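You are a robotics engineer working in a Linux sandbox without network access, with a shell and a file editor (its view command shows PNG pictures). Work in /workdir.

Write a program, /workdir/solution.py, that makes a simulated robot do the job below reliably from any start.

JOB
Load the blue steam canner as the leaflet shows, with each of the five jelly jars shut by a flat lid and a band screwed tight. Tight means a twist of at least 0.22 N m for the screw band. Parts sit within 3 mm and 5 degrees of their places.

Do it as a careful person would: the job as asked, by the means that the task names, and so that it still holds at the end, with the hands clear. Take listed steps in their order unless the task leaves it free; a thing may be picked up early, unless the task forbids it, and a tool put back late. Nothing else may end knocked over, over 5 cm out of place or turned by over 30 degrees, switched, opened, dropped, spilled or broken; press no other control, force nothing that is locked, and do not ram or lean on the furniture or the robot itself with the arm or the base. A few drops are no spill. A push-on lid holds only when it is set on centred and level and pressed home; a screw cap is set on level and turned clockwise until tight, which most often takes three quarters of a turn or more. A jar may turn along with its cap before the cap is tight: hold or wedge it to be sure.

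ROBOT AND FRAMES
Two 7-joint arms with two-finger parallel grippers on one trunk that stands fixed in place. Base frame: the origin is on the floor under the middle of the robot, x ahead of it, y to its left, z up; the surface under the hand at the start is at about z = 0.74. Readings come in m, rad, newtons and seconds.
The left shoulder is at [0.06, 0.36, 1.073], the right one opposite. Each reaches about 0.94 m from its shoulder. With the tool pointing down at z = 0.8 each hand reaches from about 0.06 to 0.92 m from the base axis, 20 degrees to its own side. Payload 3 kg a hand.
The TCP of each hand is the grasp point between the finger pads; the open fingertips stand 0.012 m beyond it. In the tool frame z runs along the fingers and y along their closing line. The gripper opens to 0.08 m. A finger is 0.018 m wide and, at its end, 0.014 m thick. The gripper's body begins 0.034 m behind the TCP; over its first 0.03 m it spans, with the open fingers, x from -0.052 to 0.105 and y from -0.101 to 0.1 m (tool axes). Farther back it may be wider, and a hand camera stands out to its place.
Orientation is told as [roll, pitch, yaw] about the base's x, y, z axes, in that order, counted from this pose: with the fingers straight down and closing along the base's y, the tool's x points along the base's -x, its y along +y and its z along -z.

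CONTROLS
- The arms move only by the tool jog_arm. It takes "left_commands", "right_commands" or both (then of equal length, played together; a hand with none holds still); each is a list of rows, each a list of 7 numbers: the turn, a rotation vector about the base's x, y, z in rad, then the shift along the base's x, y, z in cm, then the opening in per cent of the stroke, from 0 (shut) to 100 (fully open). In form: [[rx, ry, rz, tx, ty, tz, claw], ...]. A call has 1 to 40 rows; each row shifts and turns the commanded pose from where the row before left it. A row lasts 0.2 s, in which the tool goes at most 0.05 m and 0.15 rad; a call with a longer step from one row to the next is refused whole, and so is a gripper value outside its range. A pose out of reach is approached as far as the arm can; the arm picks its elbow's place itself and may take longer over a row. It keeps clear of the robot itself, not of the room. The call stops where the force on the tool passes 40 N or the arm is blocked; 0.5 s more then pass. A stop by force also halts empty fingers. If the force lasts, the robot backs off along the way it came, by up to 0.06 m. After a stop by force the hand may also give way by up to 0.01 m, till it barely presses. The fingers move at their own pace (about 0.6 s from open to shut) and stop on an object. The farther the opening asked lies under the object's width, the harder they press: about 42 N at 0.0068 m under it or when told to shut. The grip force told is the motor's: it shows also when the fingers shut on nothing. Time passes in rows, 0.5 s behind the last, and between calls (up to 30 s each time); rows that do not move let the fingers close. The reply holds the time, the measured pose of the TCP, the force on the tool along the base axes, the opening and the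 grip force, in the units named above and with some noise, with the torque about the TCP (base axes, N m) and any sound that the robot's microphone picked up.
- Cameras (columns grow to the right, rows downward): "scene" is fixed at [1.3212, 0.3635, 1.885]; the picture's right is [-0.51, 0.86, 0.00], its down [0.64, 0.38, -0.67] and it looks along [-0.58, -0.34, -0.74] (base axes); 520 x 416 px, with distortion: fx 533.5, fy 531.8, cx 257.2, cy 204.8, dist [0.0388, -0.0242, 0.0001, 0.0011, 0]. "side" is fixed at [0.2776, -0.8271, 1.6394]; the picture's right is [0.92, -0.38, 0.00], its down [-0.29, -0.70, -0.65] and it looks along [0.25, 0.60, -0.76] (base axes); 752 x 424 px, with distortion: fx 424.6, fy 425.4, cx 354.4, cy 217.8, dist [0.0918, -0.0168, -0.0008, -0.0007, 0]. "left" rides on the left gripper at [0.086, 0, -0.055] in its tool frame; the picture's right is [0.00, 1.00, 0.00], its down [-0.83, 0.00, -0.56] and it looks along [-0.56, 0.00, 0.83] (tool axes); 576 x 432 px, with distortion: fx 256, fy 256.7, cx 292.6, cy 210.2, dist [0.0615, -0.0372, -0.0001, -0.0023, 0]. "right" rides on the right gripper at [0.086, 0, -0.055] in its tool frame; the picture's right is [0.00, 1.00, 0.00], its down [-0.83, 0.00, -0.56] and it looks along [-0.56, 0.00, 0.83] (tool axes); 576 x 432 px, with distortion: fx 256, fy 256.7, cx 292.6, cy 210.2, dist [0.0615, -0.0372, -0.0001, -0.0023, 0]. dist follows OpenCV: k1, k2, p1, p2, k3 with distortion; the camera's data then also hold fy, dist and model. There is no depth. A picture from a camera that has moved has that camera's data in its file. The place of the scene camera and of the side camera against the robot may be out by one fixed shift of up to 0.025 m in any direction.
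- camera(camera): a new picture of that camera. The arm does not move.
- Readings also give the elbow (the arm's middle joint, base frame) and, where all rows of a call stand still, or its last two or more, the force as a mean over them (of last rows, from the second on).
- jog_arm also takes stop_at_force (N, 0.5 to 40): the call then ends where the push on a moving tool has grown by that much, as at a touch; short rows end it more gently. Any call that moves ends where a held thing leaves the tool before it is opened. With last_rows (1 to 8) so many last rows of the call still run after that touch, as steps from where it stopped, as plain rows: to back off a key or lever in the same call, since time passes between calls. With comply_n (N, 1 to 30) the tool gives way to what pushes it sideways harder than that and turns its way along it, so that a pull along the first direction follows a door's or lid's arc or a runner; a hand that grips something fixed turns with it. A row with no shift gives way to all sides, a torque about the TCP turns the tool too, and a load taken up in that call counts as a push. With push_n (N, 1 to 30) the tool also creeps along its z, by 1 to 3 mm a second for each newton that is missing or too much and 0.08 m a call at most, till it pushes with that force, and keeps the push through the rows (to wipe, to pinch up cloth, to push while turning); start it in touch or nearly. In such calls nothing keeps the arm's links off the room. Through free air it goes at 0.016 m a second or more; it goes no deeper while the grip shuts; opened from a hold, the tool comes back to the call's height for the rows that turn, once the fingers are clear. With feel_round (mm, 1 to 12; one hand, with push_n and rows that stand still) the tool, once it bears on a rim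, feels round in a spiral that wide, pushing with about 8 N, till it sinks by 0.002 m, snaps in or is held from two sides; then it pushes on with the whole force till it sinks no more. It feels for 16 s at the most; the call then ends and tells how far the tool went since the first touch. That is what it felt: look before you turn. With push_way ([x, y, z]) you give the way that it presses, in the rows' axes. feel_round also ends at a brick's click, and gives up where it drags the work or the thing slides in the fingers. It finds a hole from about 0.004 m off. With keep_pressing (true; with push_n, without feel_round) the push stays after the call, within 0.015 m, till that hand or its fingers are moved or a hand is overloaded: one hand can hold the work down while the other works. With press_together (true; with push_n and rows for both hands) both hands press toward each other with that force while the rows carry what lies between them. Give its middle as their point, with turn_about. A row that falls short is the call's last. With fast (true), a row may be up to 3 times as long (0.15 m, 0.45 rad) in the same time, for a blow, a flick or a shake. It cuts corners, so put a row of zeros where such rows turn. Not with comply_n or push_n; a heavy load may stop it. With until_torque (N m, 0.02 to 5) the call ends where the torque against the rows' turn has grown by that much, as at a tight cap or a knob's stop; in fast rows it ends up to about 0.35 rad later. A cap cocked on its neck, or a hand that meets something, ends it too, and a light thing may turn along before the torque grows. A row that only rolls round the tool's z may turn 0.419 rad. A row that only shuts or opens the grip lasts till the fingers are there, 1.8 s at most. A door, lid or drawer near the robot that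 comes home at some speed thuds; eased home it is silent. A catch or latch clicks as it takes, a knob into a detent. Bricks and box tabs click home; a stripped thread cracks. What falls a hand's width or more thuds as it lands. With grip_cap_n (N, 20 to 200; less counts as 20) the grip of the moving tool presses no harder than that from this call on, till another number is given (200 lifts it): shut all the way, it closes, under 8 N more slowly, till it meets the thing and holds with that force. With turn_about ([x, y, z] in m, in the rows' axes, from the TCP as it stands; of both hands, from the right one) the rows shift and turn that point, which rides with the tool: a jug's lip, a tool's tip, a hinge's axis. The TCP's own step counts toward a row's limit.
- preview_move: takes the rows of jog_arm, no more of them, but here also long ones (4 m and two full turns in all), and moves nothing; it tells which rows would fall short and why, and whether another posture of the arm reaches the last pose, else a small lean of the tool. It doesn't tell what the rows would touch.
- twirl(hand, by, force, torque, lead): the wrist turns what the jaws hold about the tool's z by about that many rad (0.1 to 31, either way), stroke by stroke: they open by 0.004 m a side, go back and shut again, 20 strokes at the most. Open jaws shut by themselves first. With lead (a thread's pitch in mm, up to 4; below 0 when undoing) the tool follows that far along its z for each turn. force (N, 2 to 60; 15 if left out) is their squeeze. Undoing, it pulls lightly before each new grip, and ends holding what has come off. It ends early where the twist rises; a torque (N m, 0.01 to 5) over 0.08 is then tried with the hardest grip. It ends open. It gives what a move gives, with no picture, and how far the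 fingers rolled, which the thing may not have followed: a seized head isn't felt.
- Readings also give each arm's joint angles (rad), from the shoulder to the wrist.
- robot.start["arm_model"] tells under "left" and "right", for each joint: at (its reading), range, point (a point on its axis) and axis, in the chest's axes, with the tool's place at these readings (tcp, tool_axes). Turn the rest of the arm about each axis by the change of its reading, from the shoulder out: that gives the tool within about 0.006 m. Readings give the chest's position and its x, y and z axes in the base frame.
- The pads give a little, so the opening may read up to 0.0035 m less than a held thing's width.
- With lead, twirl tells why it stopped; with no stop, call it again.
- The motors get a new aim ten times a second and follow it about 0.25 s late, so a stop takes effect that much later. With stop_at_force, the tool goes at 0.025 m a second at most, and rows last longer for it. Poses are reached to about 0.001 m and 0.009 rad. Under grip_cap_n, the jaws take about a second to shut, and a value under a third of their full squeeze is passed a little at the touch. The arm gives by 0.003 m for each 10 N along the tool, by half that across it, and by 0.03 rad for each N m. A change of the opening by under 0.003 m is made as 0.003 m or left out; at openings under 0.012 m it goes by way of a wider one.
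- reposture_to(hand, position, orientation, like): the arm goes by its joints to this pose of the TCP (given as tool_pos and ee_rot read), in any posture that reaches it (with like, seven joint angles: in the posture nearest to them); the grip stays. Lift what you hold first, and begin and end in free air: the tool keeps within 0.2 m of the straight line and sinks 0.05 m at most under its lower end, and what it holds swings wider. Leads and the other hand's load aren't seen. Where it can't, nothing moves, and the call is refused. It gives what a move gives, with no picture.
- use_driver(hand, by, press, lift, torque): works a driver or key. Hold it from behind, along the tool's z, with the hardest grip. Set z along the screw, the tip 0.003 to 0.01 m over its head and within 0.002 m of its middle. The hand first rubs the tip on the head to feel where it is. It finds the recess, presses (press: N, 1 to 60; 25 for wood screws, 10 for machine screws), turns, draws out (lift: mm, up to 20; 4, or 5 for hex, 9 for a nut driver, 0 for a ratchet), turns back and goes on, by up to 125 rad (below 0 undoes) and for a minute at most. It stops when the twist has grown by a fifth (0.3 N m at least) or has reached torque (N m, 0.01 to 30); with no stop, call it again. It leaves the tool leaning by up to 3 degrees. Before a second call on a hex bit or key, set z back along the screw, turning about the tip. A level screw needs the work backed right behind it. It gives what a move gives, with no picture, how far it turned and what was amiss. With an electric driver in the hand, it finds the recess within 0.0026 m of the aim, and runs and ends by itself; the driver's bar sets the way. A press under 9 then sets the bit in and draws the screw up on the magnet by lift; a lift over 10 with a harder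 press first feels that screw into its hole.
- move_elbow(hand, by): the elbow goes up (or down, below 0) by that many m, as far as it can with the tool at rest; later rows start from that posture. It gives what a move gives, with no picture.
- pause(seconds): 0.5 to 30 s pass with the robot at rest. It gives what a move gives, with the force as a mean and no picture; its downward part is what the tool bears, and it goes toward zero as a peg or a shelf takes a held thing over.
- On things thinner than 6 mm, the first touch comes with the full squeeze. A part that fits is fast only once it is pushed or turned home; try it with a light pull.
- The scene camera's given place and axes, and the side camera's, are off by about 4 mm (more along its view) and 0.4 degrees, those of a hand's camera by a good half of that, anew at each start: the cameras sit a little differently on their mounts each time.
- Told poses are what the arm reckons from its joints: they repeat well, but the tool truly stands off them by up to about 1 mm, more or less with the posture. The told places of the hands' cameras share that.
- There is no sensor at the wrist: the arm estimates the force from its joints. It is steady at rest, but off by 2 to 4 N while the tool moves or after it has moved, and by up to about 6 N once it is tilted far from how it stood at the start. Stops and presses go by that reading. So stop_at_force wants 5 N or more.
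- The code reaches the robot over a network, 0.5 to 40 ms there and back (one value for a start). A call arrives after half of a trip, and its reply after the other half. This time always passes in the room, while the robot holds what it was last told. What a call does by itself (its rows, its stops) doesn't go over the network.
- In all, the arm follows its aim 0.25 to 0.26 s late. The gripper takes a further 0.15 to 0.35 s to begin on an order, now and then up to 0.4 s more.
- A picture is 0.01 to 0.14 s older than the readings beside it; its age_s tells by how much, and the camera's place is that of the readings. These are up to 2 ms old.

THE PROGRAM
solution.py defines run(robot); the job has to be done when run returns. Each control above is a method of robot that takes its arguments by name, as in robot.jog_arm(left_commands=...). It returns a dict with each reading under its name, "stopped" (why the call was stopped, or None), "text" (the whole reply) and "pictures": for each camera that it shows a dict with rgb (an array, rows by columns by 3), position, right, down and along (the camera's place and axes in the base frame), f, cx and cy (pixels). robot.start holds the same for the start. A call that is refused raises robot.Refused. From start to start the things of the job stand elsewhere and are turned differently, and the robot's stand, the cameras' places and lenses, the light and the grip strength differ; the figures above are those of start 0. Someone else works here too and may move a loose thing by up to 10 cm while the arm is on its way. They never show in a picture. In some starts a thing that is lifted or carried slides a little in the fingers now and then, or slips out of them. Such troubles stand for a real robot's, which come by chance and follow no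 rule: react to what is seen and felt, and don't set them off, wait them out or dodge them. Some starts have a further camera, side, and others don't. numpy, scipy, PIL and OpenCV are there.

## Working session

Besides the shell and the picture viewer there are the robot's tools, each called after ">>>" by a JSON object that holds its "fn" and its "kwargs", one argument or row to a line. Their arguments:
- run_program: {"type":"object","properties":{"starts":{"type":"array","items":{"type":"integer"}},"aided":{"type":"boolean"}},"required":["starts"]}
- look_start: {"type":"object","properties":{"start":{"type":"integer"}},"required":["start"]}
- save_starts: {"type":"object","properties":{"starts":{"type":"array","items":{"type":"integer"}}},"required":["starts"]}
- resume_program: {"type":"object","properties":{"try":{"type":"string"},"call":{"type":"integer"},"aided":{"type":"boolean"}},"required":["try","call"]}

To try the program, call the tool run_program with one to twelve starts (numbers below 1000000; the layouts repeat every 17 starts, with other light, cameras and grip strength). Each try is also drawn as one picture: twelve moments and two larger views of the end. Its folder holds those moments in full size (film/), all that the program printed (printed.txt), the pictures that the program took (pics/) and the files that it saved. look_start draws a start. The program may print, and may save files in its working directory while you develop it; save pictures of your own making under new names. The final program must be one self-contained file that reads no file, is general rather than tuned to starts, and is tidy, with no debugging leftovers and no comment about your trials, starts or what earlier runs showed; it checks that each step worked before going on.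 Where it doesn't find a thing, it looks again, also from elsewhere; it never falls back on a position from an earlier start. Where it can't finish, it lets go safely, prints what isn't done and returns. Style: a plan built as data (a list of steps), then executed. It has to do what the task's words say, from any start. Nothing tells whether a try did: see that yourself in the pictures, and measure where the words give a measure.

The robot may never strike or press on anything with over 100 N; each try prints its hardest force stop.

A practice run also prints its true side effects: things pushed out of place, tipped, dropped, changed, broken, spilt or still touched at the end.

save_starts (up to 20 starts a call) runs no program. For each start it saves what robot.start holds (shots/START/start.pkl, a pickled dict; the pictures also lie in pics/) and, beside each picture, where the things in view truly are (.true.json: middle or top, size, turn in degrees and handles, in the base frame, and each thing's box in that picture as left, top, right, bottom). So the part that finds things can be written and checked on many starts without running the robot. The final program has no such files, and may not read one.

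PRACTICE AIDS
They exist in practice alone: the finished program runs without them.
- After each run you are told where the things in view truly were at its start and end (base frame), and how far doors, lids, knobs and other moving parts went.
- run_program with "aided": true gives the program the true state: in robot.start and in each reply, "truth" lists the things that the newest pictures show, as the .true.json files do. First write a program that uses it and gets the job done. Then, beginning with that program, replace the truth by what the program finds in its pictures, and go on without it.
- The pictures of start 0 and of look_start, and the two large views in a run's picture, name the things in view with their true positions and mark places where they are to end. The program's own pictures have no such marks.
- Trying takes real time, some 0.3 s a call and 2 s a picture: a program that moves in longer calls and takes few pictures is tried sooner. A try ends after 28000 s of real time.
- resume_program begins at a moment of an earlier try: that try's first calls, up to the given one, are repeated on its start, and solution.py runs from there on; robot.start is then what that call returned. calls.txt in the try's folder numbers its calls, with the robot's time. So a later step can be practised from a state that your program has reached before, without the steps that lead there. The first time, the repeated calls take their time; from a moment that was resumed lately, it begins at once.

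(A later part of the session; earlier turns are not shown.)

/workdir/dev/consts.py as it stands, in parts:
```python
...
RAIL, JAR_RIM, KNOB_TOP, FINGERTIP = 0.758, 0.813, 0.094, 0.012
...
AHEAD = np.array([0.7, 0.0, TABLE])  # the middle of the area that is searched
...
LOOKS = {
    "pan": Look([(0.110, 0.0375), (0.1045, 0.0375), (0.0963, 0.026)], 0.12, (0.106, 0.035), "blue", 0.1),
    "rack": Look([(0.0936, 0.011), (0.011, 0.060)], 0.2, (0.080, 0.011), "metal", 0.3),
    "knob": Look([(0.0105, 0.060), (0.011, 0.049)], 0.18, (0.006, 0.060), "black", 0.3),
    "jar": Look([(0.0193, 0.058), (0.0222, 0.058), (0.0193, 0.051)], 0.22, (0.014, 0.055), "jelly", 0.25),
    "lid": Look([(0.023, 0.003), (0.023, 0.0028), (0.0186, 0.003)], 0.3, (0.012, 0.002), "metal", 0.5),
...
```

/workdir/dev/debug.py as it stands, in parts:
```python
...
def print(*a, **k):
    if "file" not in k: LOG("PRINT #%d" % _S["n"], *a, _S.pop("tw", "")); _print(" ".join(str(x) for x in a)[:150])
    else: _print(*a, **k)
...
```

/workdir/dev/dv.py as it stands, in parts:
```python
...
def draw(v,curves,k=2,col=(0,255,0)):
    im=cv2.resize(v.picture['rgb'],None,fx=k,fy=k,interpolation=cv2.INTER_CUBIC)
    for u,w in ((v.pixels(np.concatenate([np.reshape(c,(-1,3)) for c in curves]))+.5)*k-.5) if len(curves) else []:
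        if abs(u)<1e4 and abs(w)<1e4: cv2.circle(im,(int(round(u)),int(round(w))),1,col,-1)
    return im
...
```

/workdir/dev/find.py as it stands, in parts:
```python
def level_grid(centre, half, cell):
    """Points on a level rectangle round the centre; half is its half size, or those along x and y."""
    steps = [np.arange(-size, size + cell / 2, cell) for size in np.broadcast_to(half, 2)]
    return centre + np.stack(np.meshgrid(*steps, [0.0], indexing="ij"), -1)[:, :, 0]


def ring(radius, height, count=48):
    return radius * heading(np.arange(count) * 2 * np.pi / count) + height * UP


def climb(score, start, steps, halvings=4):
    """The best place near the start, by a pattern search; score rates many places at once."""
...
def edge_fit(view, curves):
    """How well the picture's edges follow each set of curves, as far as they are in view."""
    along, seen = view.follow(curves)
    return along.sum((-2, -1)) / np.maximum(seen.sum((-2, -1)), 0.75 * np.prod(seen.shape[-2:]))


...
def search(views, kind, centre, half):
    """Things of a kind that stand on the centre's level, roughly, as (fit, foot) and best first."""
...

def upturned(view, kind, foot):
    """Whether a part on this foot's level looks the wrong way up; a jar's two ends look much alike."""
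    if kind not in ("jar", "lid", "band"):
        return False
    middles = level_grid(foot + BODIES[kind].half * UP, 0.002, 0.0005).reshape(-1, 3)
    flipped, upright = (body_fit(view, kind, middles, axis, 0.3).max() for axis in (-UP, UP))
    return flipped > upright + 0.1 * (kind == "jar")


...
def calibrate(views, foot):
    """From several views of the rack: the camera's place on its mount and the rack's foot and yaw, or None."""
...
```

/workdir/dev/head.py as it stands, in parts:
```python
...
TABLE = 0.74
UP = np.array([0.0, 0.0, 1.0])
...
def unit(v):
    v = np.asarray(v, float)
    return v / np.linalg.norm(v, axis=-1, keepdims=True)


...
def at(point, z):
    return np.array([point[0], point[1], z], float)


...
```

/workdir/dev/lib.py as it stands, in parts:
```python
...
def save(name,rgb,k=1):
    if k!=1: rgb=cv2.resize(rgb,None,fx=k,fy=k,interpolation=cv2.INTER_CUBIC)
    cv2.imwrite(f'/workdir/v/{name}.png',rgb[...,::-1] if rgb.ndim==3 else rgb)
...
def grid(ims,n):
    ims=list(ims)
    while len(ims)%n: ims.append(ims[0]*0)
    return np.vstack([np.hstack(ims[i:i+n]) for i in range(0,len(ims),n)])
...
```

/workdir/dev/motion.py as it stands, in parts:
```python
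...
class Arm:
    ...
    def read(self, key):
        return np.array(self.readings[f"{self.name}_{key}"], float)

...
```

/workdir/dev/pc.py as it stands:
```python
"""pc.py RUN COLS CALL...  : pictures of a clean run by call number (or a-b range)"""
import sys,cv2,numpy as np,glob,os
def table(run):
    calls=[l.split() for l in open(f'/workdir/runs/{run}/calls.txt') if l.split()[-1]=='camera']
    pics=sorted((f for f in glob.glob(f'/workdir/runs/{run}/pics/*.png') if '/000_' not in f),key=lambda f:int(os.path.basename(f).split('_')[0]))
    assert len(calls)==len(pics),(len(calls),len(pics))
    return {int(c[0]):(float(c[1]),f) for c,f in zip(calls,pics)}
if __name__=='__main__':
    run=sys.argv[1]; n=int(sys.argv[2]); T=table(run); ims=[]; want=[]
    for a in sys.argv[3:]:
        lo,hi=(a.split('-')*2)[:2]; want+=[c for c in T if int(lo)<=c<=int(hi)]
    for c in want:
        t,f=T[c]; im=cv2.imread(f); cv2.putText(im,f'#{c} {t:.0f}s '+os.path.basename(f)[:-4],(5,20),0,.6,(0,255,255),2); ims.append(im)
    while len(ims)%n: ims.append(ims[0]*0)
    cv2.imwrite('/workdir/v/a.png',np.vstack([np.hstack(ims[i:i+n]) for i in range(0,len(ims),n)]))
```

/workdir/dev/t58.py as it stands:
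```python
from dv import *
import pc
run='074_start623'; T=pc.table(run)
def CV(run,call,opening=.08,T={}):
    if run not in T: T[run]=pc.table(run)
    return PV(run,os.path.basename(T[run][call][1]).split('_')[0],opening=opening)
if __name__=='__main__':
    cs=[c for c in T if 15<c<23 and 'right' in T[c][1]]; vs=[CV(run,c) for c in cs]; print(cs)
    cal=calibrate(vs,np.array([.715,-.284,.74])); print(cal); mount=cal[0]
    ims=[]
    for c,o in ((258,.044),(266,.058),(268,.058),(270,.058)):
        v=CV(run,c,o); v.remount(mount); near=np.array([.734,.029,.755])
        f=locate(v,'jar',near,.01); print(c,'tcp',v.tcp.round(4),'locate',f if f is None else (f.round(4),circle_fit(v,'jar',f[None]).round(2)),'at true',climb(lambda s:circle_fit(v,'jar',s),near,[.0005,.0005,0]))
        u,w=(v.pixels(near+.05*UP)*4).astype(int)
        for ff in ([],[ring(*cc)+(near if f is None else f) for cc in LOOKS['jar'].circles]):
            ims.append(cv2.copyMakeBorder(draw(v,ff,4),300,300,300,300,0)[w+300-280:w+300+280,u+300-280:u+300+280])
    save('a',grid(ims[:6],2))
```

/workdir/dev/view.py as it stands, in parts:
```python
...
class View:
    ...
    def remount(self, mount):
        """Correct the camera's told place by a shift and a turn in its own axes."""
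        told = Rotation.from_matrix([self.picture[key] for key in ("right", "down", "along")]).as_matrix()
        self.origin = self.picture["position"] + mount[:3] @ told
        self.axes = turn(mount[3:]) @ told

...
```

```bash
cd /workdir; for x in 045_start90:415 045_start90:713 045_start96:489 051_start211:312 051_start212:583 051_start212:1017 051_start214:361 051_start215:552 051_start219:538 070_start503:494 072_start600:426 072_start602:276 072_start605:283 072_start605:373; do r=${x%:*}; n=${x#*:}; echo "== $x"; grep -B3 -A5 "#$n slide band" runs/$r/log.txt | grep -E "stop_at_force|lower band|PRINT|locate lid" | sed -E 's/right jog_arm \{[^}]*\}//; s/ T \[.*//' | cut -c1-130; done
```

```text
== 045_start90:415
 662.4 #409 locate lid [ 0.7045 -0.0166] moved [-0.8  0.3] fit 0.45 err [0.5 0.4] z0.811 tilt 0
 667.8    #413  [ 0.7054 -0.0169  0.8322] yaw 2.97 F [-1.1 -0.1  0.4]
 668.9 #415 locate lid [ 0.7053 -0.0167] moved [ 0.8 -0.1] fit 0.46 err [0.3 0.3] z0.811 tilt 0
 674.2    #419  [ 0.7043 -0.0169  0.8323] yaw 2.97 F [-0.5 -0.2  0.8]
 675.3 #421 locate lid [ 0.706  -0.0163] moved [0.8 0.4] fit 0.46 err [ 0.  -0.3] z0.811 tilt 0
 681.5    #425  [ 0.7068 -0.0172  0.8258] yaw 2.97 F [-0.6 -0.4  1. ]
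== 045_start90:713
1110.4 #707 locate lid [0.742  0.0174] moved [2.4 2.3] fit 0.54 err [-0.   0.4] z0.811 tilt 0
1116.0    #711  [0.7424 0.0173 0.8293] yaw -3.00 F [-0.3  0.1  1.2]
1117.1 #713 locate lid [0.7422 0.0174] moved [0.2 0.1] fit 0.58 err [0.2 0.4] z0.811 tilt 0
1122.8    #717  [0.7408 0.0175 0.8293] yaw -2.99 F [-0.5 -0.3  0.7]
1123.9 #719 locate lid [0.7426 0.0177] moved [0.4 0.2] fit 0.57 err [-0.4 -0.3] z0.811 tilt 0
1129.2    #722  [0.7445 0.0183 0.8229] yaw -2.99 F [ 0.3 -1.1  0.5]
== 045_start96:489
 768.0 #483 locate lid [0.6685 0.0005] moved [1.1 0.7] fit 0.45 err [-1.5  0.5] z0.811 tilt 0
 773.5    #487  [0.6688 0.001  0.8304] yaw -2.96 F [-0.3  0.6 -0.6]
 774.6 #489 locate lid [0.6675 0.0008] moved [-1.1  0.4] fit 0.48 err [-0.5  0.8] z0.811 tilt 0
 779.9    #493  [0.6668 0.0012 0.8312] yaw -2.96 F [-0.6  0.7 -1.1]
 781.0 #495 locate lid [0.6682 0.0007] moved [ 0.8 -0.1] fit 0.49 err [-0.8  0.7] z0.811 tilt 0
 787.0    #499  [0.67   0.0015 0.8245] yaw -2.96 F [-0.1  0.6 -0.9]
== 051_start211:312
 501.4 #307 locate lid [0.717  0.0249] moved [-0.5  0.2] fit 0.44 
 505.5    #310  [0.7184 0.0253 0.8319] yaw -3.06 F [0.8 0.4 2. ]
 506.6 #312 locate lid [0.7181 0.0254] moved [1.1 0.5] fit 0.47 
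 511.8    #316  [0.7174 0.0257 0.832 ] yaw -3.07 F [1.1 1.3 0.6]
 512.9 #318 locate lid [0.7177 0.0249] moved [-0.3 -0.5] fit 0.49 
 519.1    #322  [0.7203 0.025  0.8254] yaw -3.07 F [-0.3  1.3  1.4]
== 051_start212:583
 980.9 #577 locate lid [ 0.7424 -0.1373] moved [1.2 1.3] fit 0.56 
 986.4    #581  [ 0.7427 -0.1375  0.8283] yaw -2.78 F [ 1.2 -0.2  2.9]
 987.5 #583 locate lid [ 0.7436 -0.137 ] moved [1.2 0.3] fit 0.62 
 991.8    #586  [ 0.7428 -0.1376  0.8285] yaw -2.79 F [ 0.9 -0.2  1.3]
 992.9 #588 locate lid [ 0.7437 -0.1368] moved [0.2 0.2] fit 0.64 
 998.1    #591  [ 0.7452 -0.1363  0.8224] yaw -2.79 F [2.2 1.  3.2]
== 051_start212:1017
1532.9 #1011 locate lid [ 0.6733 -0.1331] moved [0.8 3.1] fit 0.56 
1538.2    #1015  [ 0.6739 -0.1327  0.8291] yaw 2.84 F [ 1.2 -1.   1.7]
1539.3 #1017 locate lid [ 0.6738 -0.1332] moved [ 0.5 -0.1] fit 0.55 
1544.7    #1021  [ 0.6731 -0.1322  0.8294] yaw 2.84 F [ 1.6 -0.1  2.5]
1545.8 #1023 locate lid [ 0.6745 -0.1333] moved [ 0.7 -0.2] fit 0.53 
1552.1    #1027  [ 0.6763 -0.134   0.8228] yaw 2.84 F [ 1.8 -1.9  2.2]
== 051_start214:361
 587.2 #356 locate lid [0.6104 0.0276] moved [0.5 1.1] fit 0.49 
 591.5    #359  [0.6109 0.0275 0.8289] yaw 3.10 F [-3.4 -1.1  2. ]
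 592.7 #361 locate lid [0.6103 0.0275] moved [-0.1 -0.1] fit 0.50 
 597.1    #364  [0.6095 0.0282 0.8292] yaw 3.10 F [-2.3 -1.7  0.5]
 598.2 #366 locate lid [0.6108 0.028 ] moved [0.4 0.4] fit 0.50 
 603.5    #369  [0.6123 0.0278 0.8227] yaw 3.10 F [-1.1 -0.3  2.2]
== 051_start215:552
 915.8 #546 locate lid [ 0.673  -0.0036] moved [-0.3 -1.1] fit 0.48 
 921.4    #550  [ 0.6731 -0.0035  0.8287] yaw -2.87 F [0.2 0.2 1.3]
 922.5 #552 locate lid [ 0.6734 -0.0033] moved [0.4 0.3] fit 0.49 
 927.8    #556  [ 0.6723 -0.0031  0.8311] yaw -2.87 F [0.  0.  1.8]
 928.9 #558 locate lid [ 0.6737 -0.0032] moved [0.3 0.1] fit 0.48 
 935.3    #562  [ 0.6756 -0.0025  0.8248] yaw -2.87 F [-0.6 -0.8  1.3]
== 051_start219:538
 827.7 #533 locate lid [ 0.6903 -0.037 ] moved [0.8 0.1] fit 0.53 
 832.1    #536  [ 0.6912 -0.0367  0.8287] yaw 2.96 F [-0.4 -2.   2. ]
 833.2 #538 locate lid [ 0.6909 -0.0366] moved [0.6 0.4] fit 0.55 
 838.9    #542  [ 0.6902 -0.0362  0.8273] yaw 2.96 F [-1.1 -0.7  2. ]
 838.9 #542 lower band -> [ 0.6909 -0.0366  0.8076] at [ 0.6902 -0.0362  0.8273] left 4.3 
== 070_start503:494
 843.6 #488 locate lid [ 0.6493 -0.0822] moved [0.1 0.8] fit 0.50 
 849.2    #492  [ 0.6499 -0.0823  0.8279] yaw -2.66 F [0.2 0.9 0.1]
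 850.4 #494 locate lid [ 0.6496 -0.0827] moved [ 0.3 -0.4] fit 0.49 
 856.1    #498  [ 0.6488 -0.0827  0.8281] yaw -2.66 F [ 0.7 -0.4  0.5]
 857.2 #500 locate lid [ 0.6496 -0.082 ] moved [0.1 0.6] fit 0.51 
 863.7    #504  [ 0.6514 -0.0808  0.822 ] yaw -2.66 F [ 1.7 -1.  -0.3]
== 072_start600:426
 685.2 #420 locate lid [ 0.7059 -0.0156] moved [0.9 3.1] fit 0.42 
 691.0    #424  [ 0.7062 -0.0157  0.8296] yaw 2.97 F [-1.4  0.2  0.7]
 692.1 #426 locate lid [ 0.7056 -0.0152] moved [-0.3  0.4] fit 0.44 
 698.2 #430 lower band -> [ 0.7056 -0.0152  0.8076] at [ 0.7048 -0.0155  0.8232] left -0.3 
== 072_start602:276
 431.9 #270 locate lid [0.7207 0.0222] moved [-0.2  0.2] fit 0.49 
 437.3    #274  [0.7213 0.0228 0.8293] yaw -3.08 F [ 2.4  0.3 -0.4]
 438.4 #276 locate lid [0.7207 0.0229] moved [-0.1  0.7] fit 0.48 
 444.7    #280  [0.7197 0.0228 0.8225] yaw -3.08 F [-0.6  2.4  1.5]
 444.7 #280 lower band -> [0.7207 0.0229 0.8076] at [0.7197 0.0228 0.8225] left 0.1 
== 072_start605:283
 447.6 #277 locate lid [ 0.6677 -0.0145] moved [-0.4 -1.1] fit 0.45 
 453.3    #281  [ 0.6679 -0.0142  0.8288] yaw -2.78 F [1.4 0.  1.8]
 454.4 #283 locate lid [ 0.6681 -0.0137] moved [0.3 0.9] fit 0.48 
 460.1    #287  [ 0.6674 -0.0139  0.8283] yaw -2.78 F [ 0.7 -1.3  1.2]
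 460.1 #287 lower band -> [ 0.6681 -0.0137  0.8076] at [ 0.6674 -0.0139  0.8283] left 5.4 
== 072_start605:373
 596.7 #367 locate lid [0.6113 0.0276] moved [0.2 0.2] fit 0.54 
 602.3    #371  [0.6113 0.0279 0.8293] yaw 3.10 F [ 0.7 -0.7  2.8]
 603.4 #373 locate lid [0.6117 0.0275] moved [ 0.4 -0.1] fit 0.53 
 607.9    #376  [0.611  0.0281 0.8288] yaw 3.10 F [ 0.6 -1.2  0.4]
 609.0 #378 locate lid [0.6123 0.0276] moved [0.6 0.1] fit 0.53 
 614.2    #381  [0.6136 0.0277 0.8229] yaw 3.11 F [-0.1 -2.8  0.7]
```

```bash
cd /workdir; cat > dev/t62.py <<'E'
import re,glob,numpy as np
offs=[];sl=[]
for f in sorted(glob.glob('/workdir/runs/0[3-7]*/log.txt')):
    L=open(f).read().split('\n')
    for i,l in enumerate(L):
        m=re.search(r'slide (band|jar|shut jar|rack|dome) (\S+)',l)
        if m: sl.append((m[1],float(m[2])))
        m=re.search(r'slide band \S+ true \[(.*)\]',l)
        if m:
            d=np.array(m[1].split(),float)
            y=next((re.search(r'yaw (\S+) F',k) for k in L[i:i+4] if re.search(r'yaw (\S+) F',k)),None)
            if y and abs(d).max()<8:
                a=float(y[1]); offs.append((d[0]*np.cos(a)+d[1]*np.sin(a),-d[0]*np.sin(a)+d[1]*np.cos(a),d[2]))
o=np.array(offs); print(len(o),'mean',o.mean(0).round(2),'sd',o.std(0).round(2))
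for k in ('band','jar','shut jar'):
    s=np.array([v for a,v in sl if a==k]); print(k,len(s),np.histogram(s,[-4,.5,1.5,2.5,3.5,4.5,5.5,6.5,8,15])[0])
E
python3 dev/t62.py; python3 dev/pc.py 074_start621 3 895-925
```

```text
66 mean [ 0.68 -0.02 -0.47] sd [0.76 0.42 0.81]
band 331 [319   0   7   2   2   0   1   0   0]
jar 321 [305   0   2   0   1   1   1  11   0]
shut jar 288 [272   0  15   1   0   0   0   0   0]
```

View /workdir/v/a.png

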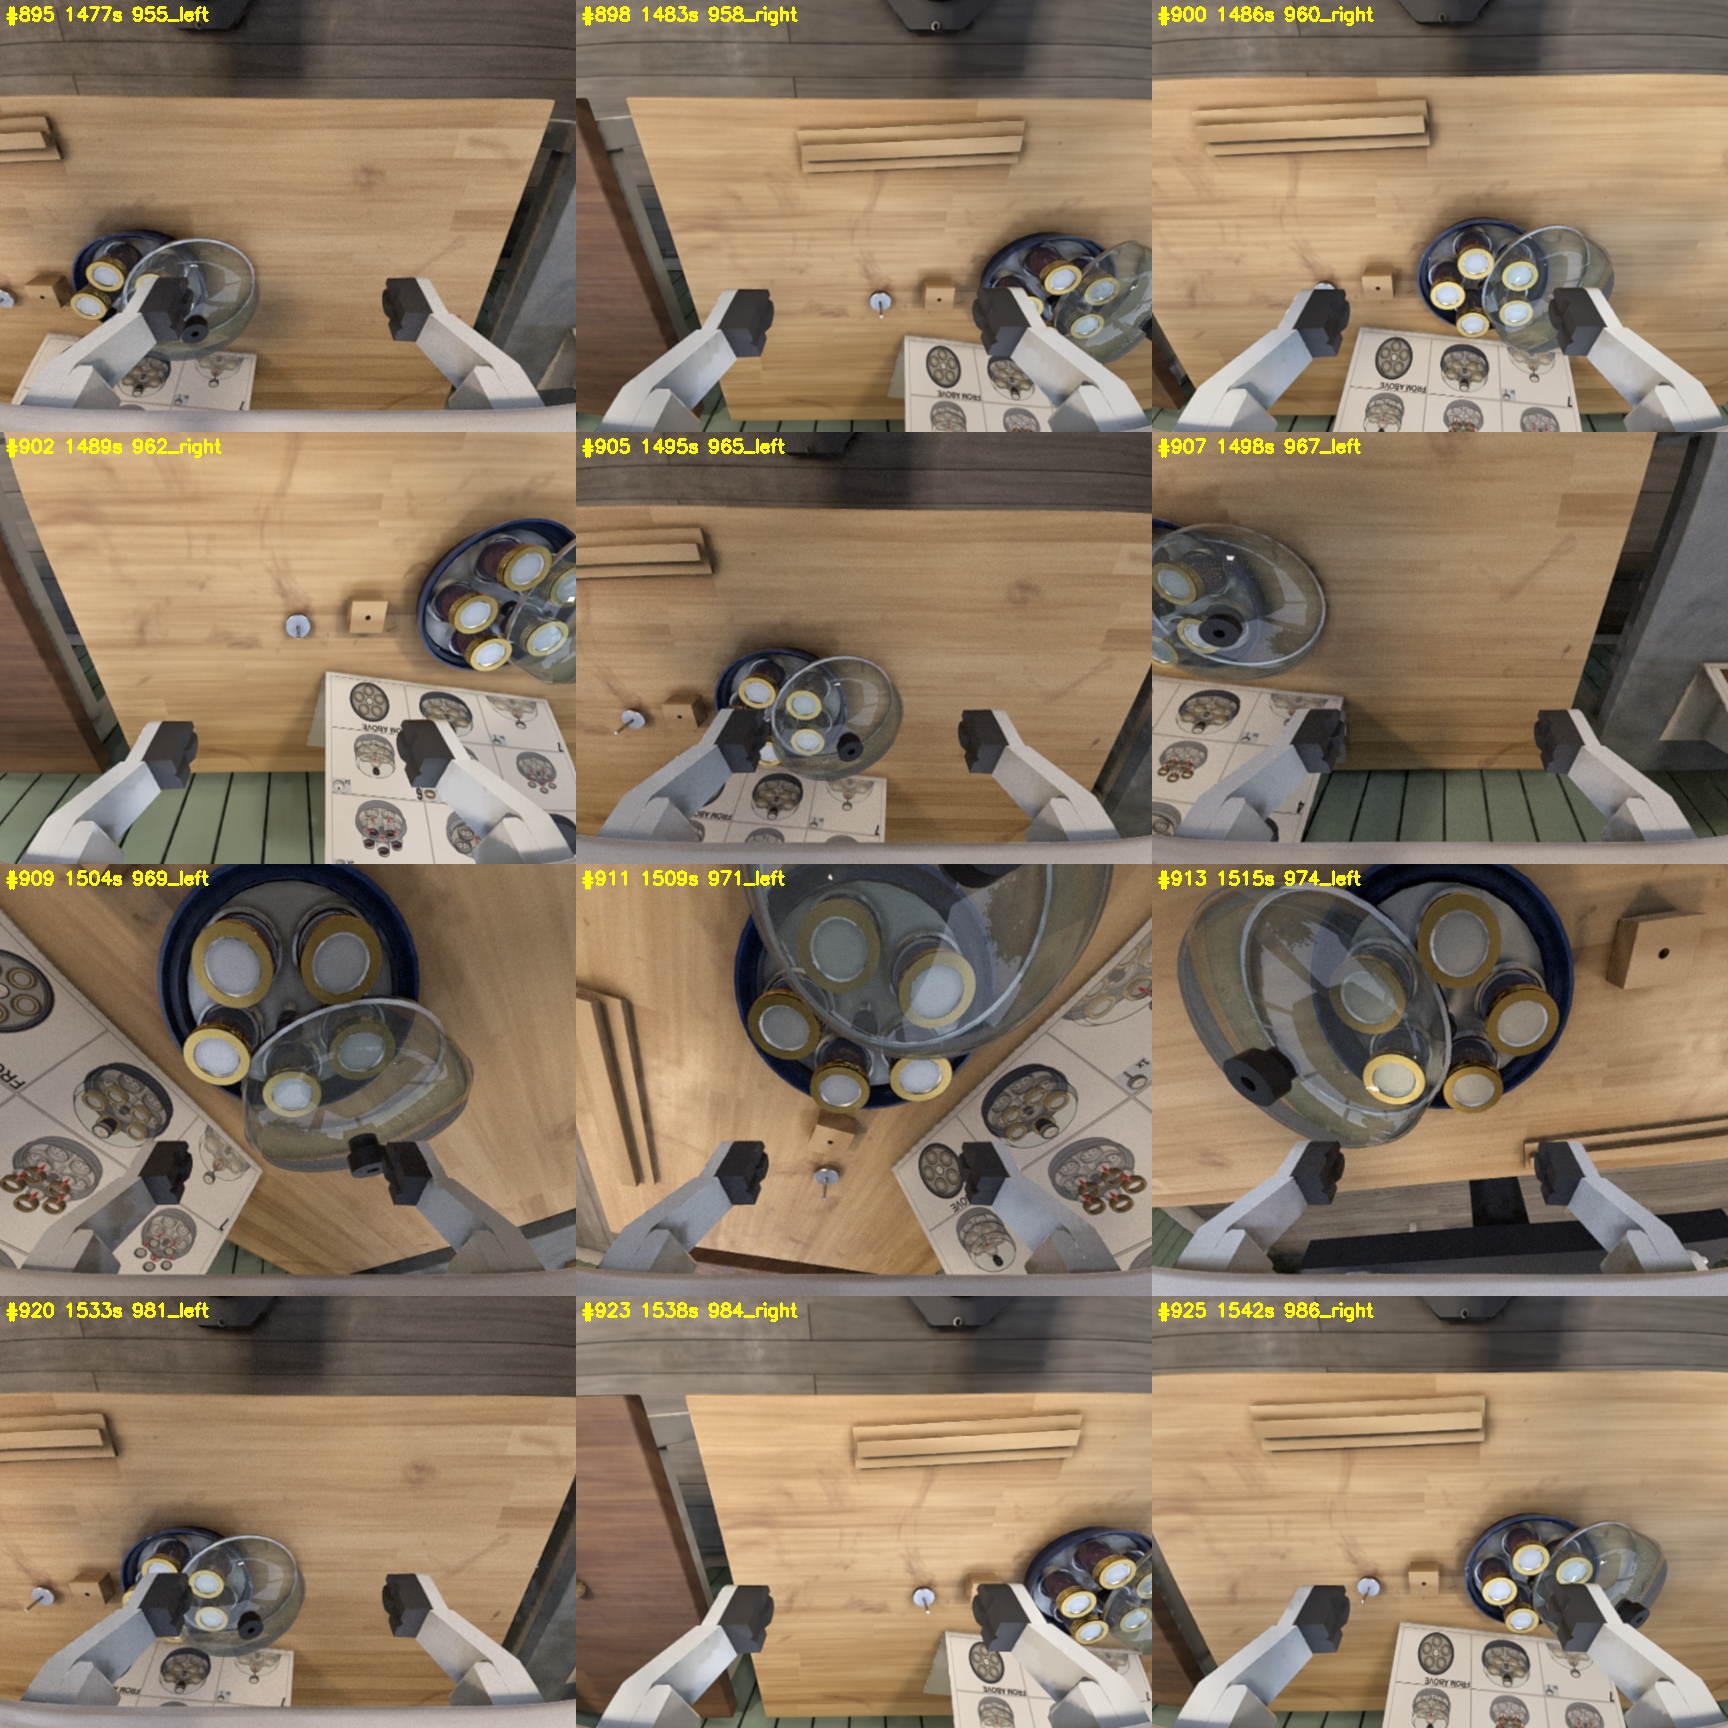

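```bash
cd /workdir; cat dev/t61.py; cat dev/ed.py; cp dev/job.py dev/job_v14.py; cp dev/find.py dev/find_v14.py; cp dev/motion.py dev/motion_v14.py; cp dev/consts.py dev/consts_v14.py
python3 - <<'E'
import re
s=open('/workdir/dev/find.py').read()
new='''def find_knob(views, pan):
    """Roughly the top of the dome's knob, on whatever level it is on or beside the pan, or None."""
    levels = TABLE + np.arange(0, 0.09, 0.008)
    found = [one for z in levels for one in search(views, "dome", at(pan, z), 0.23)]
    return max(found, key=lambda one: one[0])[1] + KNOB_TOP * UP if found else None


def find_dome(views, near):
    """The fit, the knob's top and the axis of a dome that may lie tilted: the knob tells where, the brim how."""

    def fit_of(poses, circles):
        axes = unit(np.c_[poses[:, 3:] / KNOB_TOP, np.ones(len(poses))])
        first = unit(np.cross(axes, [1, 0, 0]))
        points = np.array([ring(radius, height - KNOB_TOP) for radius, height in circles])
        curves = poses[:, None, None, :3] + points @ np.stack([first, np.cross(axes, first), axes], 1)[:, None]
        return np.mean([edge_fit(view, curves) for view in views], 0)

    def best(poses, circles):
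        return poses[fit_of(poses, circles).argmax()]

    knob, brim, steps = LOOKS["dome"].circles, [(0.103, 0.0)], np.arange(-0.015, 0.016, 0.0015)
    pose = best(np.array([(*near + step, 0, 0) for step in itertools.product(steps, repeat=3)]), knob)
    _, pose = climb(lambda poses: fit_of(poses, knob), pose, [0.001, 0.001, 0.001, 0.008, 0.008])
    pose = best(np.array([(*pose[:3], *lean[:2]) for lean in level_grid(0, 0.07, 0.0015).reshape(-1, 3)]), knob + brim)
    fit, pose = climb(lambda poses: fit_of(poses, knob + brim), pose, [0.001] * 5)
    return fit, pose[:3], unit([*pose[3:], KNOB_TOP])


def upturned('''
s=s.replace('def upturned(',new,1); open('/workdir/dev/find.py','w').write(s)
E
cat > dev/t63.py <<'E'
from t58 import *
import time
run='074_start621'; T=pc.table(run)
ls=[c for c in T if 'left' in T[c][1] and 25<c<70]; print(ls, [c for c in T if c<25])
pan=np.array([.749,.064,.74])
for i in range(len(ls)-2):
    cal=calibrate([CV(run,c) for c in ls[i:i+3]],at(pan,.744))
    if cal: print(ls[i],cal); break
mount=cal[0]
def G(c):
    v=CV(run,c)
    if 'left' in T[c][1]: v.remount(mount)
    return v
sv=[G(c) for c in (895,898,900,902,905,907)]
t=time.time(); near=find_knob(sv,pan); print('knob',near,time.time()-t)
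for z in TABLE+np.arange(0,.09,.008): print(round(z,3),[(round(a,2),b[:2].round(3)) for a,b in search(sv,'dome',at(pan,z),.23)[:2]])
vs=[G(c) for c in (909,911,913)]
for name,views in (('round',vs),('survey',[v for v in sv]),('both',vs+[sv[4],sv[5]])):
    t=time.time(); fit,top,ax=find_dome(views,near); print(name,round(fit,3),top.round(4),ax.round(3),'tilt',np.degrees(np.arccos(ax[2])).round(1),'mid',(top-.047*ax).round(3),round(time.time()-t,1))
fit,top,ax=find_dome(vs,near)
f=unit(np.cross(ax,[1,0,0])); B=np.stack([f,np.cross(ax,f),ax])
cur=[top+ring(r,h-KNOB_TOP)@B for r,h in LOOKS['dome'].circles+[(.103,0)]]
save('a',grid([draw(v,cur,2) for v in (vs[0],vs[2],sv[5],vs[1])],2))
E
cd dev; python3 t63.py
```

```text
import re,glob,numpy as np,collections
by=collections.defaultdict(list)
for f in sorted(glob.glob('/workdir/runs/0[1-7]*/log.txt')):
    L=open(f).read().split('\n')
    for i,l in enumerate(L):
        if re.search(r' lower (lid|\[right.*lid)',l) or ' lower lid' in l:
            nxt=[x for x in L[i+1:i+6] if 'locate lid' in x and 'NONE' not in x]
            g=[x for x in L[max(0,i-14):i] if 'grasp [right lid' in x]
            if not g: continue
            z=re.search(r'lid \[(.*?)\]',g[-1])[1].split()[2]
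            m=re.search(r'moved \[(.*?)\]',nxt[0]) if nxt else None
            by[z].append((np.hypot(*np.array(m[1].split(),float)) if m else 99,f.split('/')[-2],l.split()[1]))
for z,v in by.items():
    r=np.array([x[0] for x in v]); print(z,len(r),np.percentile(r,[50,75,90]).round(1),[(t,int((r>t).sum())) for t in (1.9,4.5,8,15,50)],[(round(x[0]),x[1],x[2]) for x in v if x[0]>4.5][:14])
def sub(f, a, b):
    f='/workdir/dev/'+f; s=open(f).read(); assert s.count(a)==1,(f,a,s.count(a)); open(f,'w').write(s.replace(a,b))
def cut(f, a, b, new=''):
    f='/workdir/dev/'+f; s=open(f).read(); i=s.index(a); j=s.index(b,i) if b else len(s); open(f,'w').write(s[:i]+new+s[j:])
[50, 52, 54, 56, 58, 66] [3, 6, 8, 10, 13, 15, 18, 20, 22, 24]
50 (array([ 0.00227983,  0.00164322, -0.00280861,  0.00340248,  0.000296  ,  0.00041639]), array([0.7481874 , 0.06443358, 0.744     ]), np.float64(3.159752852484512))
knob [0.749 0.184 0.866] 3.4144489765167236
0.74 [(np.float64(0.12), array([ 0.961, -0.11 ])), (np.float64(0.12), array([ 0.895, -0.1  ]))]
0.748 [(np.float64(0.12), array([ 0.949, -0.11 ])), (np.float64(0.12), array([0.885, 0.01 ]))]
0.756 [(np.float64(0.15), array([0.761, 0.178])), (np.float64(0.11), array([ 0.937, -0.108]))]
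0.764 [(np.float64(0.2), array([0.755, 0.182]))]
0.772 [(np.float64(0.21), array([0.749, 0.184]))]
0.78 [(np.float64(0.15), array([0.741, 0.188]))]
0.788 [(np.float64(0.12), array([0.745, 0.186])), (np.float64(0.1), array([ 0.881, -0.082]))]
0.796 [(np.float64(0.11), array([0.729, 0.186])), (np.float64(0.1), array([ 0.867, -0.08 ]))]
0.804 [(np.float64(0.11), array([0.717, 0.186])), (np.float64(0.1), array([ 0.855, -0.076]))]
0.812 [(np.float64(0.1), array([0.927, 0.098]))]
0.82 [(np.float64(0.1), array([0.701, 0.19 ]))]
0.828 []
round 0.317 [0.7541 0.1848 0.8626] [0.052 0.321 0.946] tilt 19.0 mid [0.752 0.17  0.818] 1.0
survey 0.216 [0.7535 0.1843 0.8612] [0.031 0.339 0.94 ] tilt 19.9 mid [0.752 0.168 0.817] 1.7
both 0.33 [0.7536 0.1849 0.8624] [0.047 0.322 0.946] tilt 19.0 mid [0.751 0.17  0.818] 1.3
```

View /workdir/v/a.png

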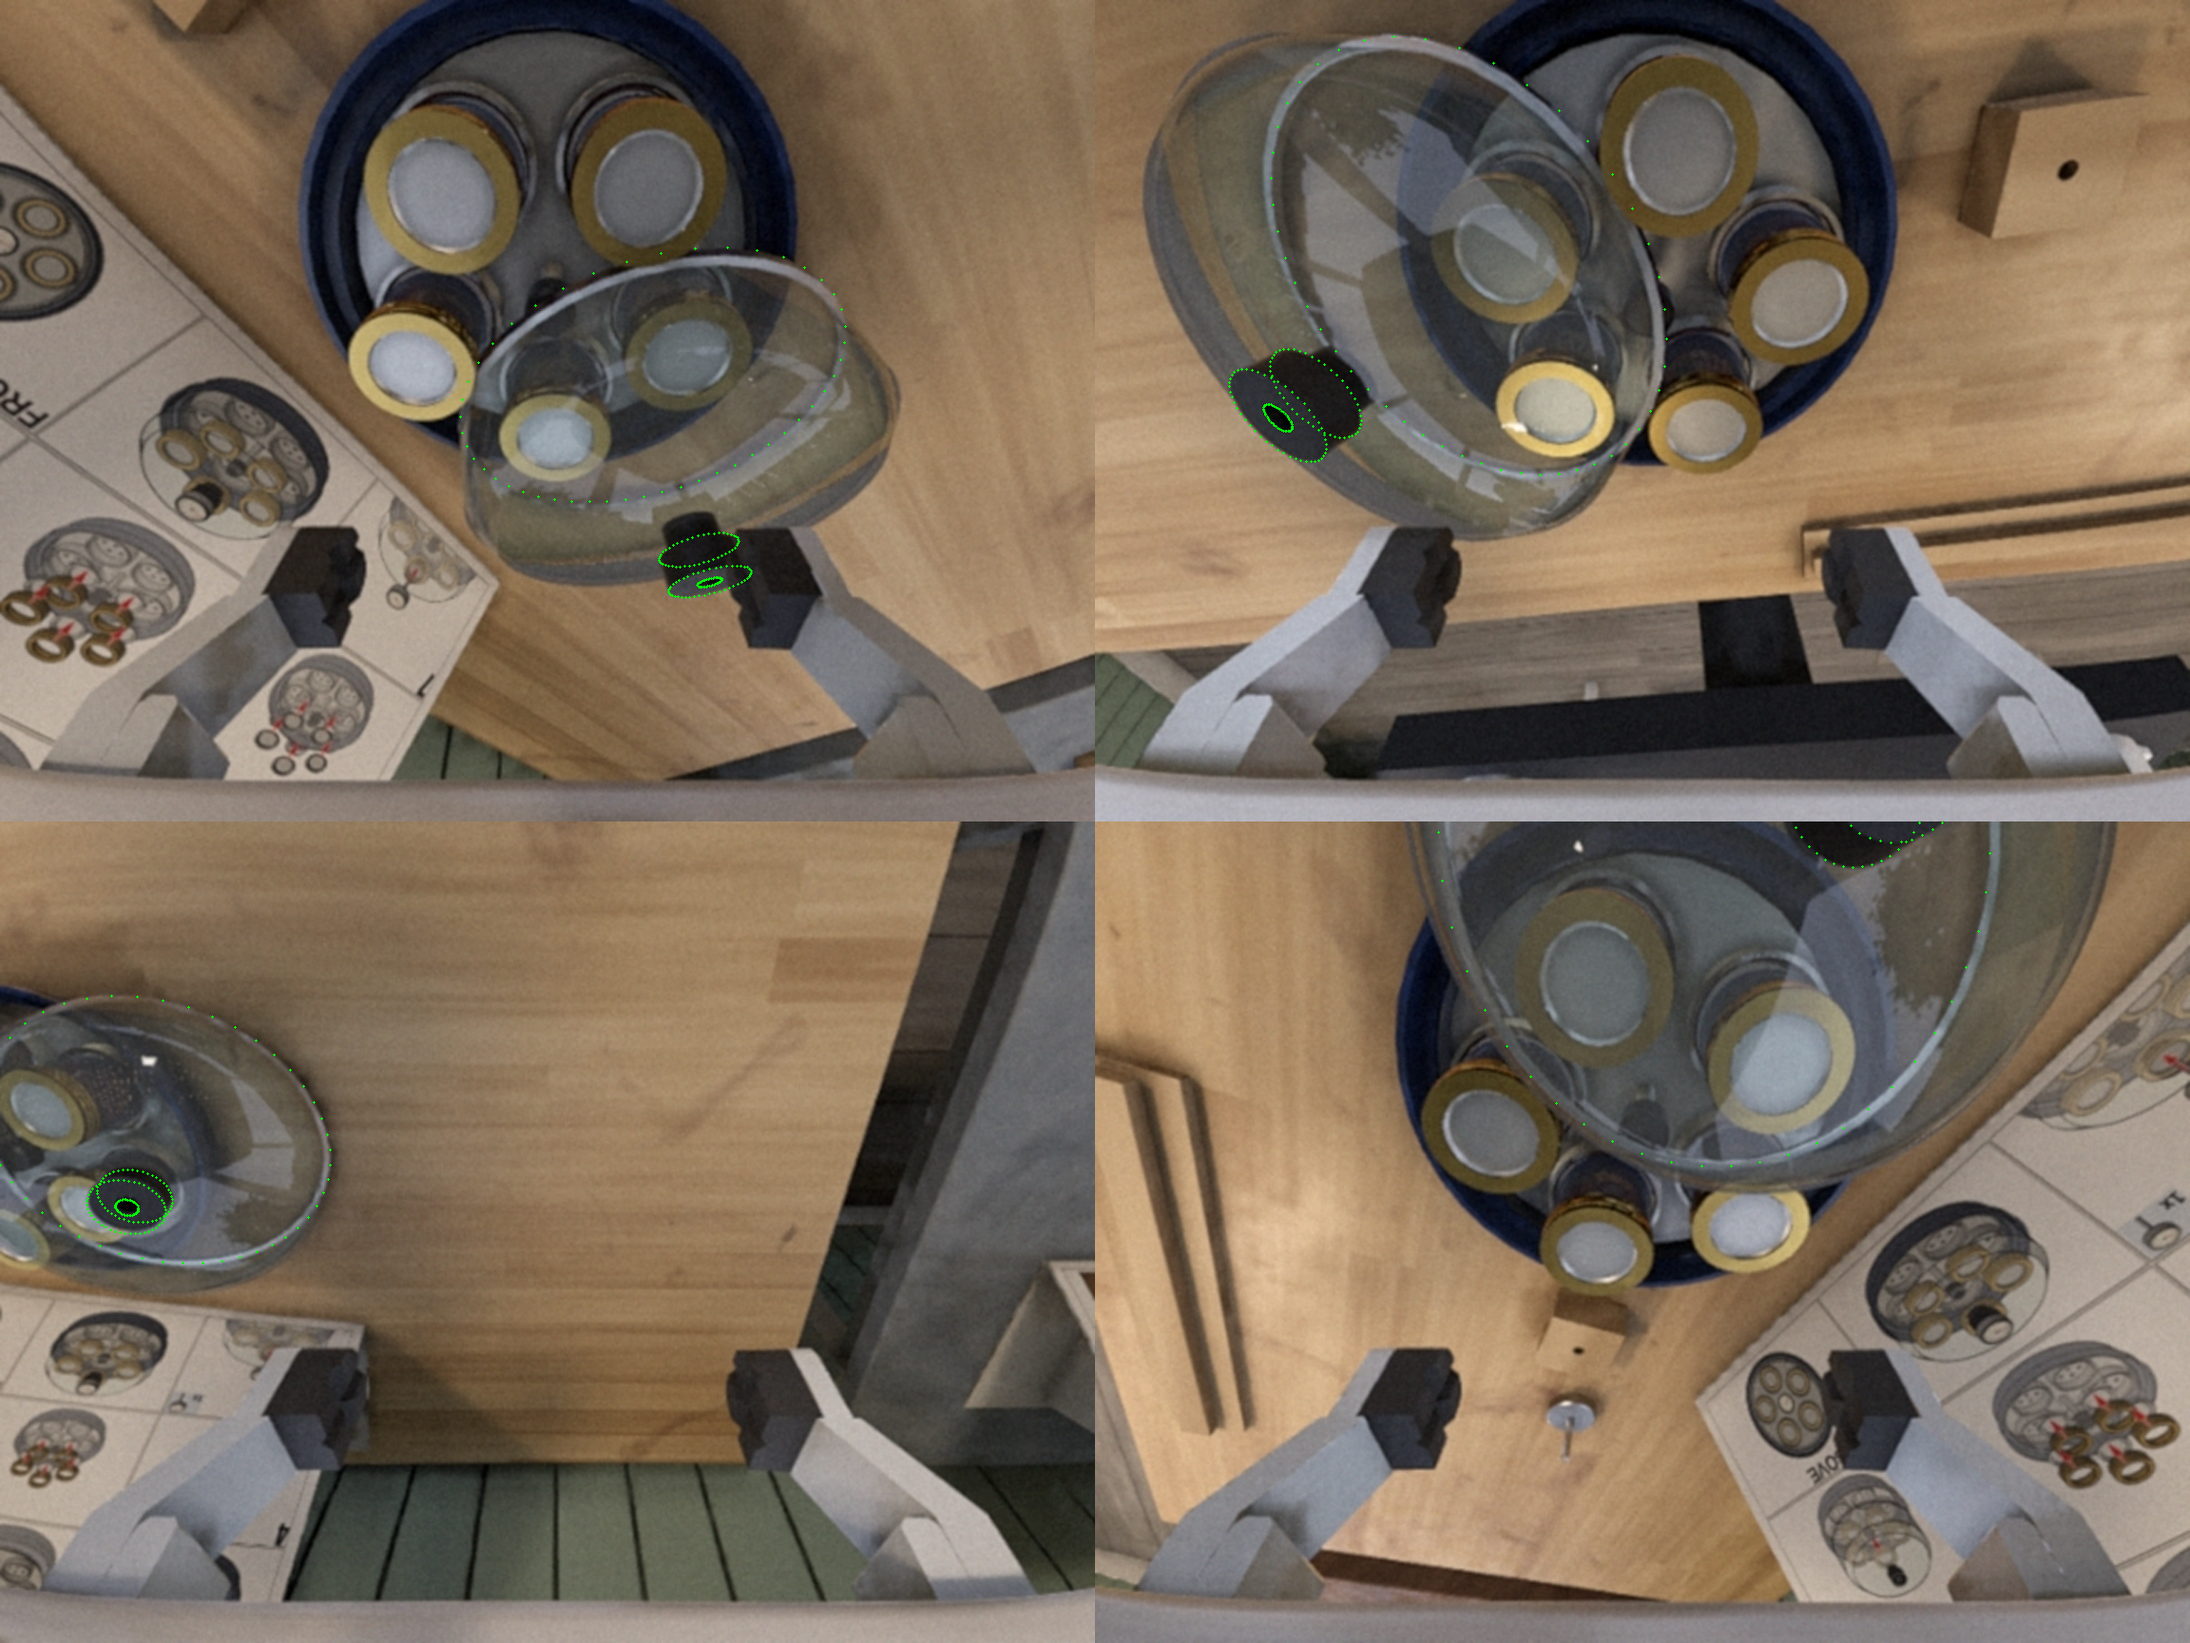

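```bash
cd /workdir/dev; cat > t64.py <<'E'
import re,glob,numpy as np,collections
R=[]
for f in sorted(glob.glob('/workdir/runs/0[3-7]*/log.txt')):
    L=open(f).read().split('\n')
    for i,l in enumerate(L):
        if ' lower lid' in l:
            nxt=[x for x in L[i+1:i+6] if 'locate lid' in x and 'NONE' not in x]
            g=[x for x in L[max(0,i-14):i] if 'grasp [right lid' in x]; c=[x for x in L[max(0,i-20):i] if 'choose' in x]
            if not g or not c or not nxt: continue
            z=float(re.search(r'lid \[(.*?)\]',g[-1])[1].split()[2]); a=float(re.findall(r'A\((\S+?),',c[-1])[-1])
            d=np.array(re.search(r'moved \[(.*?)\]',nxt[0])[1].split(),float)
            m=re.search(r'-> \[(.*?)\] at \[(.*?)\] left (\S+)',l); s=np.array(m[1].split(),float); p=np.array(m[2].split(),float); e=(p-s)*1e3
            rot=lambda d:(d[0]*np.cos(a)+d[1]*np.sin(a),-d[0]*np.sin(a)+d[1]*np.cos(a))
            R.append((z,*rot(d),*rot(e),p[2],a,*d,*e[:2]))
R=np.array(R)
for z in np.unique(R[:,0]):
    r=R[R[:,0]==z]; h=np.hypot(r[:,1],r[:,2]); ok=h<2.5
    if len(r)>15: print(z,len(r),'land yawframe',r[ok,1:3].mean(0).round(2),r[ok,1:3].std(0).round(2),'base',r[ok,7:9].mean(0).round(2),'tcp err',r[:,3:5].mean(0).round(2),r[:,3:5].std(0).round(2),'z',np.percentile(r[:,5],[5,50,95]),'\n  far',r[h>3.5][:,1:6].round(4).tolist())
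E
python3 t64.py
cat > t65.py <<'E'
from t58 import *
for s in (613,614,615,616,617,618,619,620):
    run=f'074_start{s}'; T=pc.table(run); cs=sorted(T)
    hi=[c for c in cs if c>700 and CV(run,c).tcp[2]>1.05][:6]
    vs=[CV(run,c) for c in hi]
    f=lambda k,z:[(round(float(a),2),b[:2].round(3).tolist()) for a,b in search(vs,k,at(AHEAD,z),.32)[:2]]
    print(s,hi[0],'pan',f('pan',TABLE),'dome',f('dome',.768))
E
python3 t65.py
```

```text
0.763 186 land yawframe [ 0.09 -0.04] [0.56 0.47] base [0.05 0.05] tcp err [-0.02 -0.01] [0.38 0.36] z [0.825225 0.82585  0.8265  ] 
  far [[6.3053, 5.1003, -0.0372, 0.2205, 0.8261], [2.1568, 6.0331, -0.1025, -0.1987, 0.8256], [3.9697, 1.5038, -0.0895, -0.1095, 0.8255], [8.2983, 1.6606, -0.5283, -0.2021, 0.826], [4.3911, -4.9768, -0.7544, -0.3884, 0.826], [8.959, -5.309, -0.3743, 0.5098, 0.826], [5.5359, -3.0585, -0.0503, 0.4975, 0.8255], [-0.1892, 5.821, -0.0952, -0.0306, 0.8259], [7.526, -3.8639, 0.4574, 0.6089, 0.8254], [4.6958, -0.894, -0.8114, -0.593, 0.8256], [2.6549, 4.5882, 0.0409, -0.0912, 0.8252], [3.75, -18.5415, -0.629, 0.3231, 0.8254], [-6.8525, 11.3949, -0.3676, 0.8215, 0.8252], [9.8118, 15.398, 0.2432, 0.664, 0.8256], [-9.2506, 14.9441, 0.4752, -0.3797, 0.825], [15.8026, 0.6315, 0.1862, 0.1239, 0.8251]]
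0.7645 94 land yawframe [ 0.05 -0.11] [0.52 0.48] base [0.02 0.09] tcp err [-0.02  0.01] [0.38 0.41] z [0.825  0.8254 0.826 ] 
  far [[6.3998, -1.1543, 0.0415, 0.1956, 0.8253], [4.7439, -2.6806, 0.0573, -0.5067, 0.8254], [3.7208, -1.9814, 0.6666, -0.3684, 0.8252], [3.7744, -1.6291, -0.7457, 0.6663, 0.8256], [6.231, 7.8787, -0.082, -0.208, 0.8258]]
0.7685 45 land yawframe [-0.07  0.02] [0.4  0.42] base [-0.14 -0.04] tcp err [0.   0.11] [0.35 0.41] z [0.8254 0.8258 0.8266] 
  far [[4.5024, -0.3848, -0.2853, -0.2977, 0.8258]]
613 900 pan [(0.21, [0.726, -0.07])] dome [(0.33, [0.73, -0.072]), (0.1, [1.0, 0.148])]
614 939 pan [(0.21, [0.758, -0.04])] dome [(0.32, [0.76, -0.04]), (0.12, [0.978, -0.234])]
615 992 pan [(0.24, [0.706, -0.036])] dome [(0.12, [0.894, -0.296]), (0.11, [0.976, -0.296])]
616 866 pan [(0.19, [0.66, 0.01])] dome [(0.31, [0.662, 0.008])]
617 891 pan [(0.19, [0.76, -0.038])] dome [(0.29, [0.764, -0.04]), (0.13, [1.004, -0.122])]
618 1050 pan [(0.11, [0.808, -0.086])] dome [(0.33, [0.812, -0.088]), (0.12, [0.956, -0.202])]
619 859 pan [(0.23, [0.658, 0.02])] dome [(0.11, [0.792, 0.31]), (0.1, [0.94, 0.24])]
620 797 pan [(0.21, [0.706, -0.092])] dome [(0.33, [0.708, -0.092])]
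```

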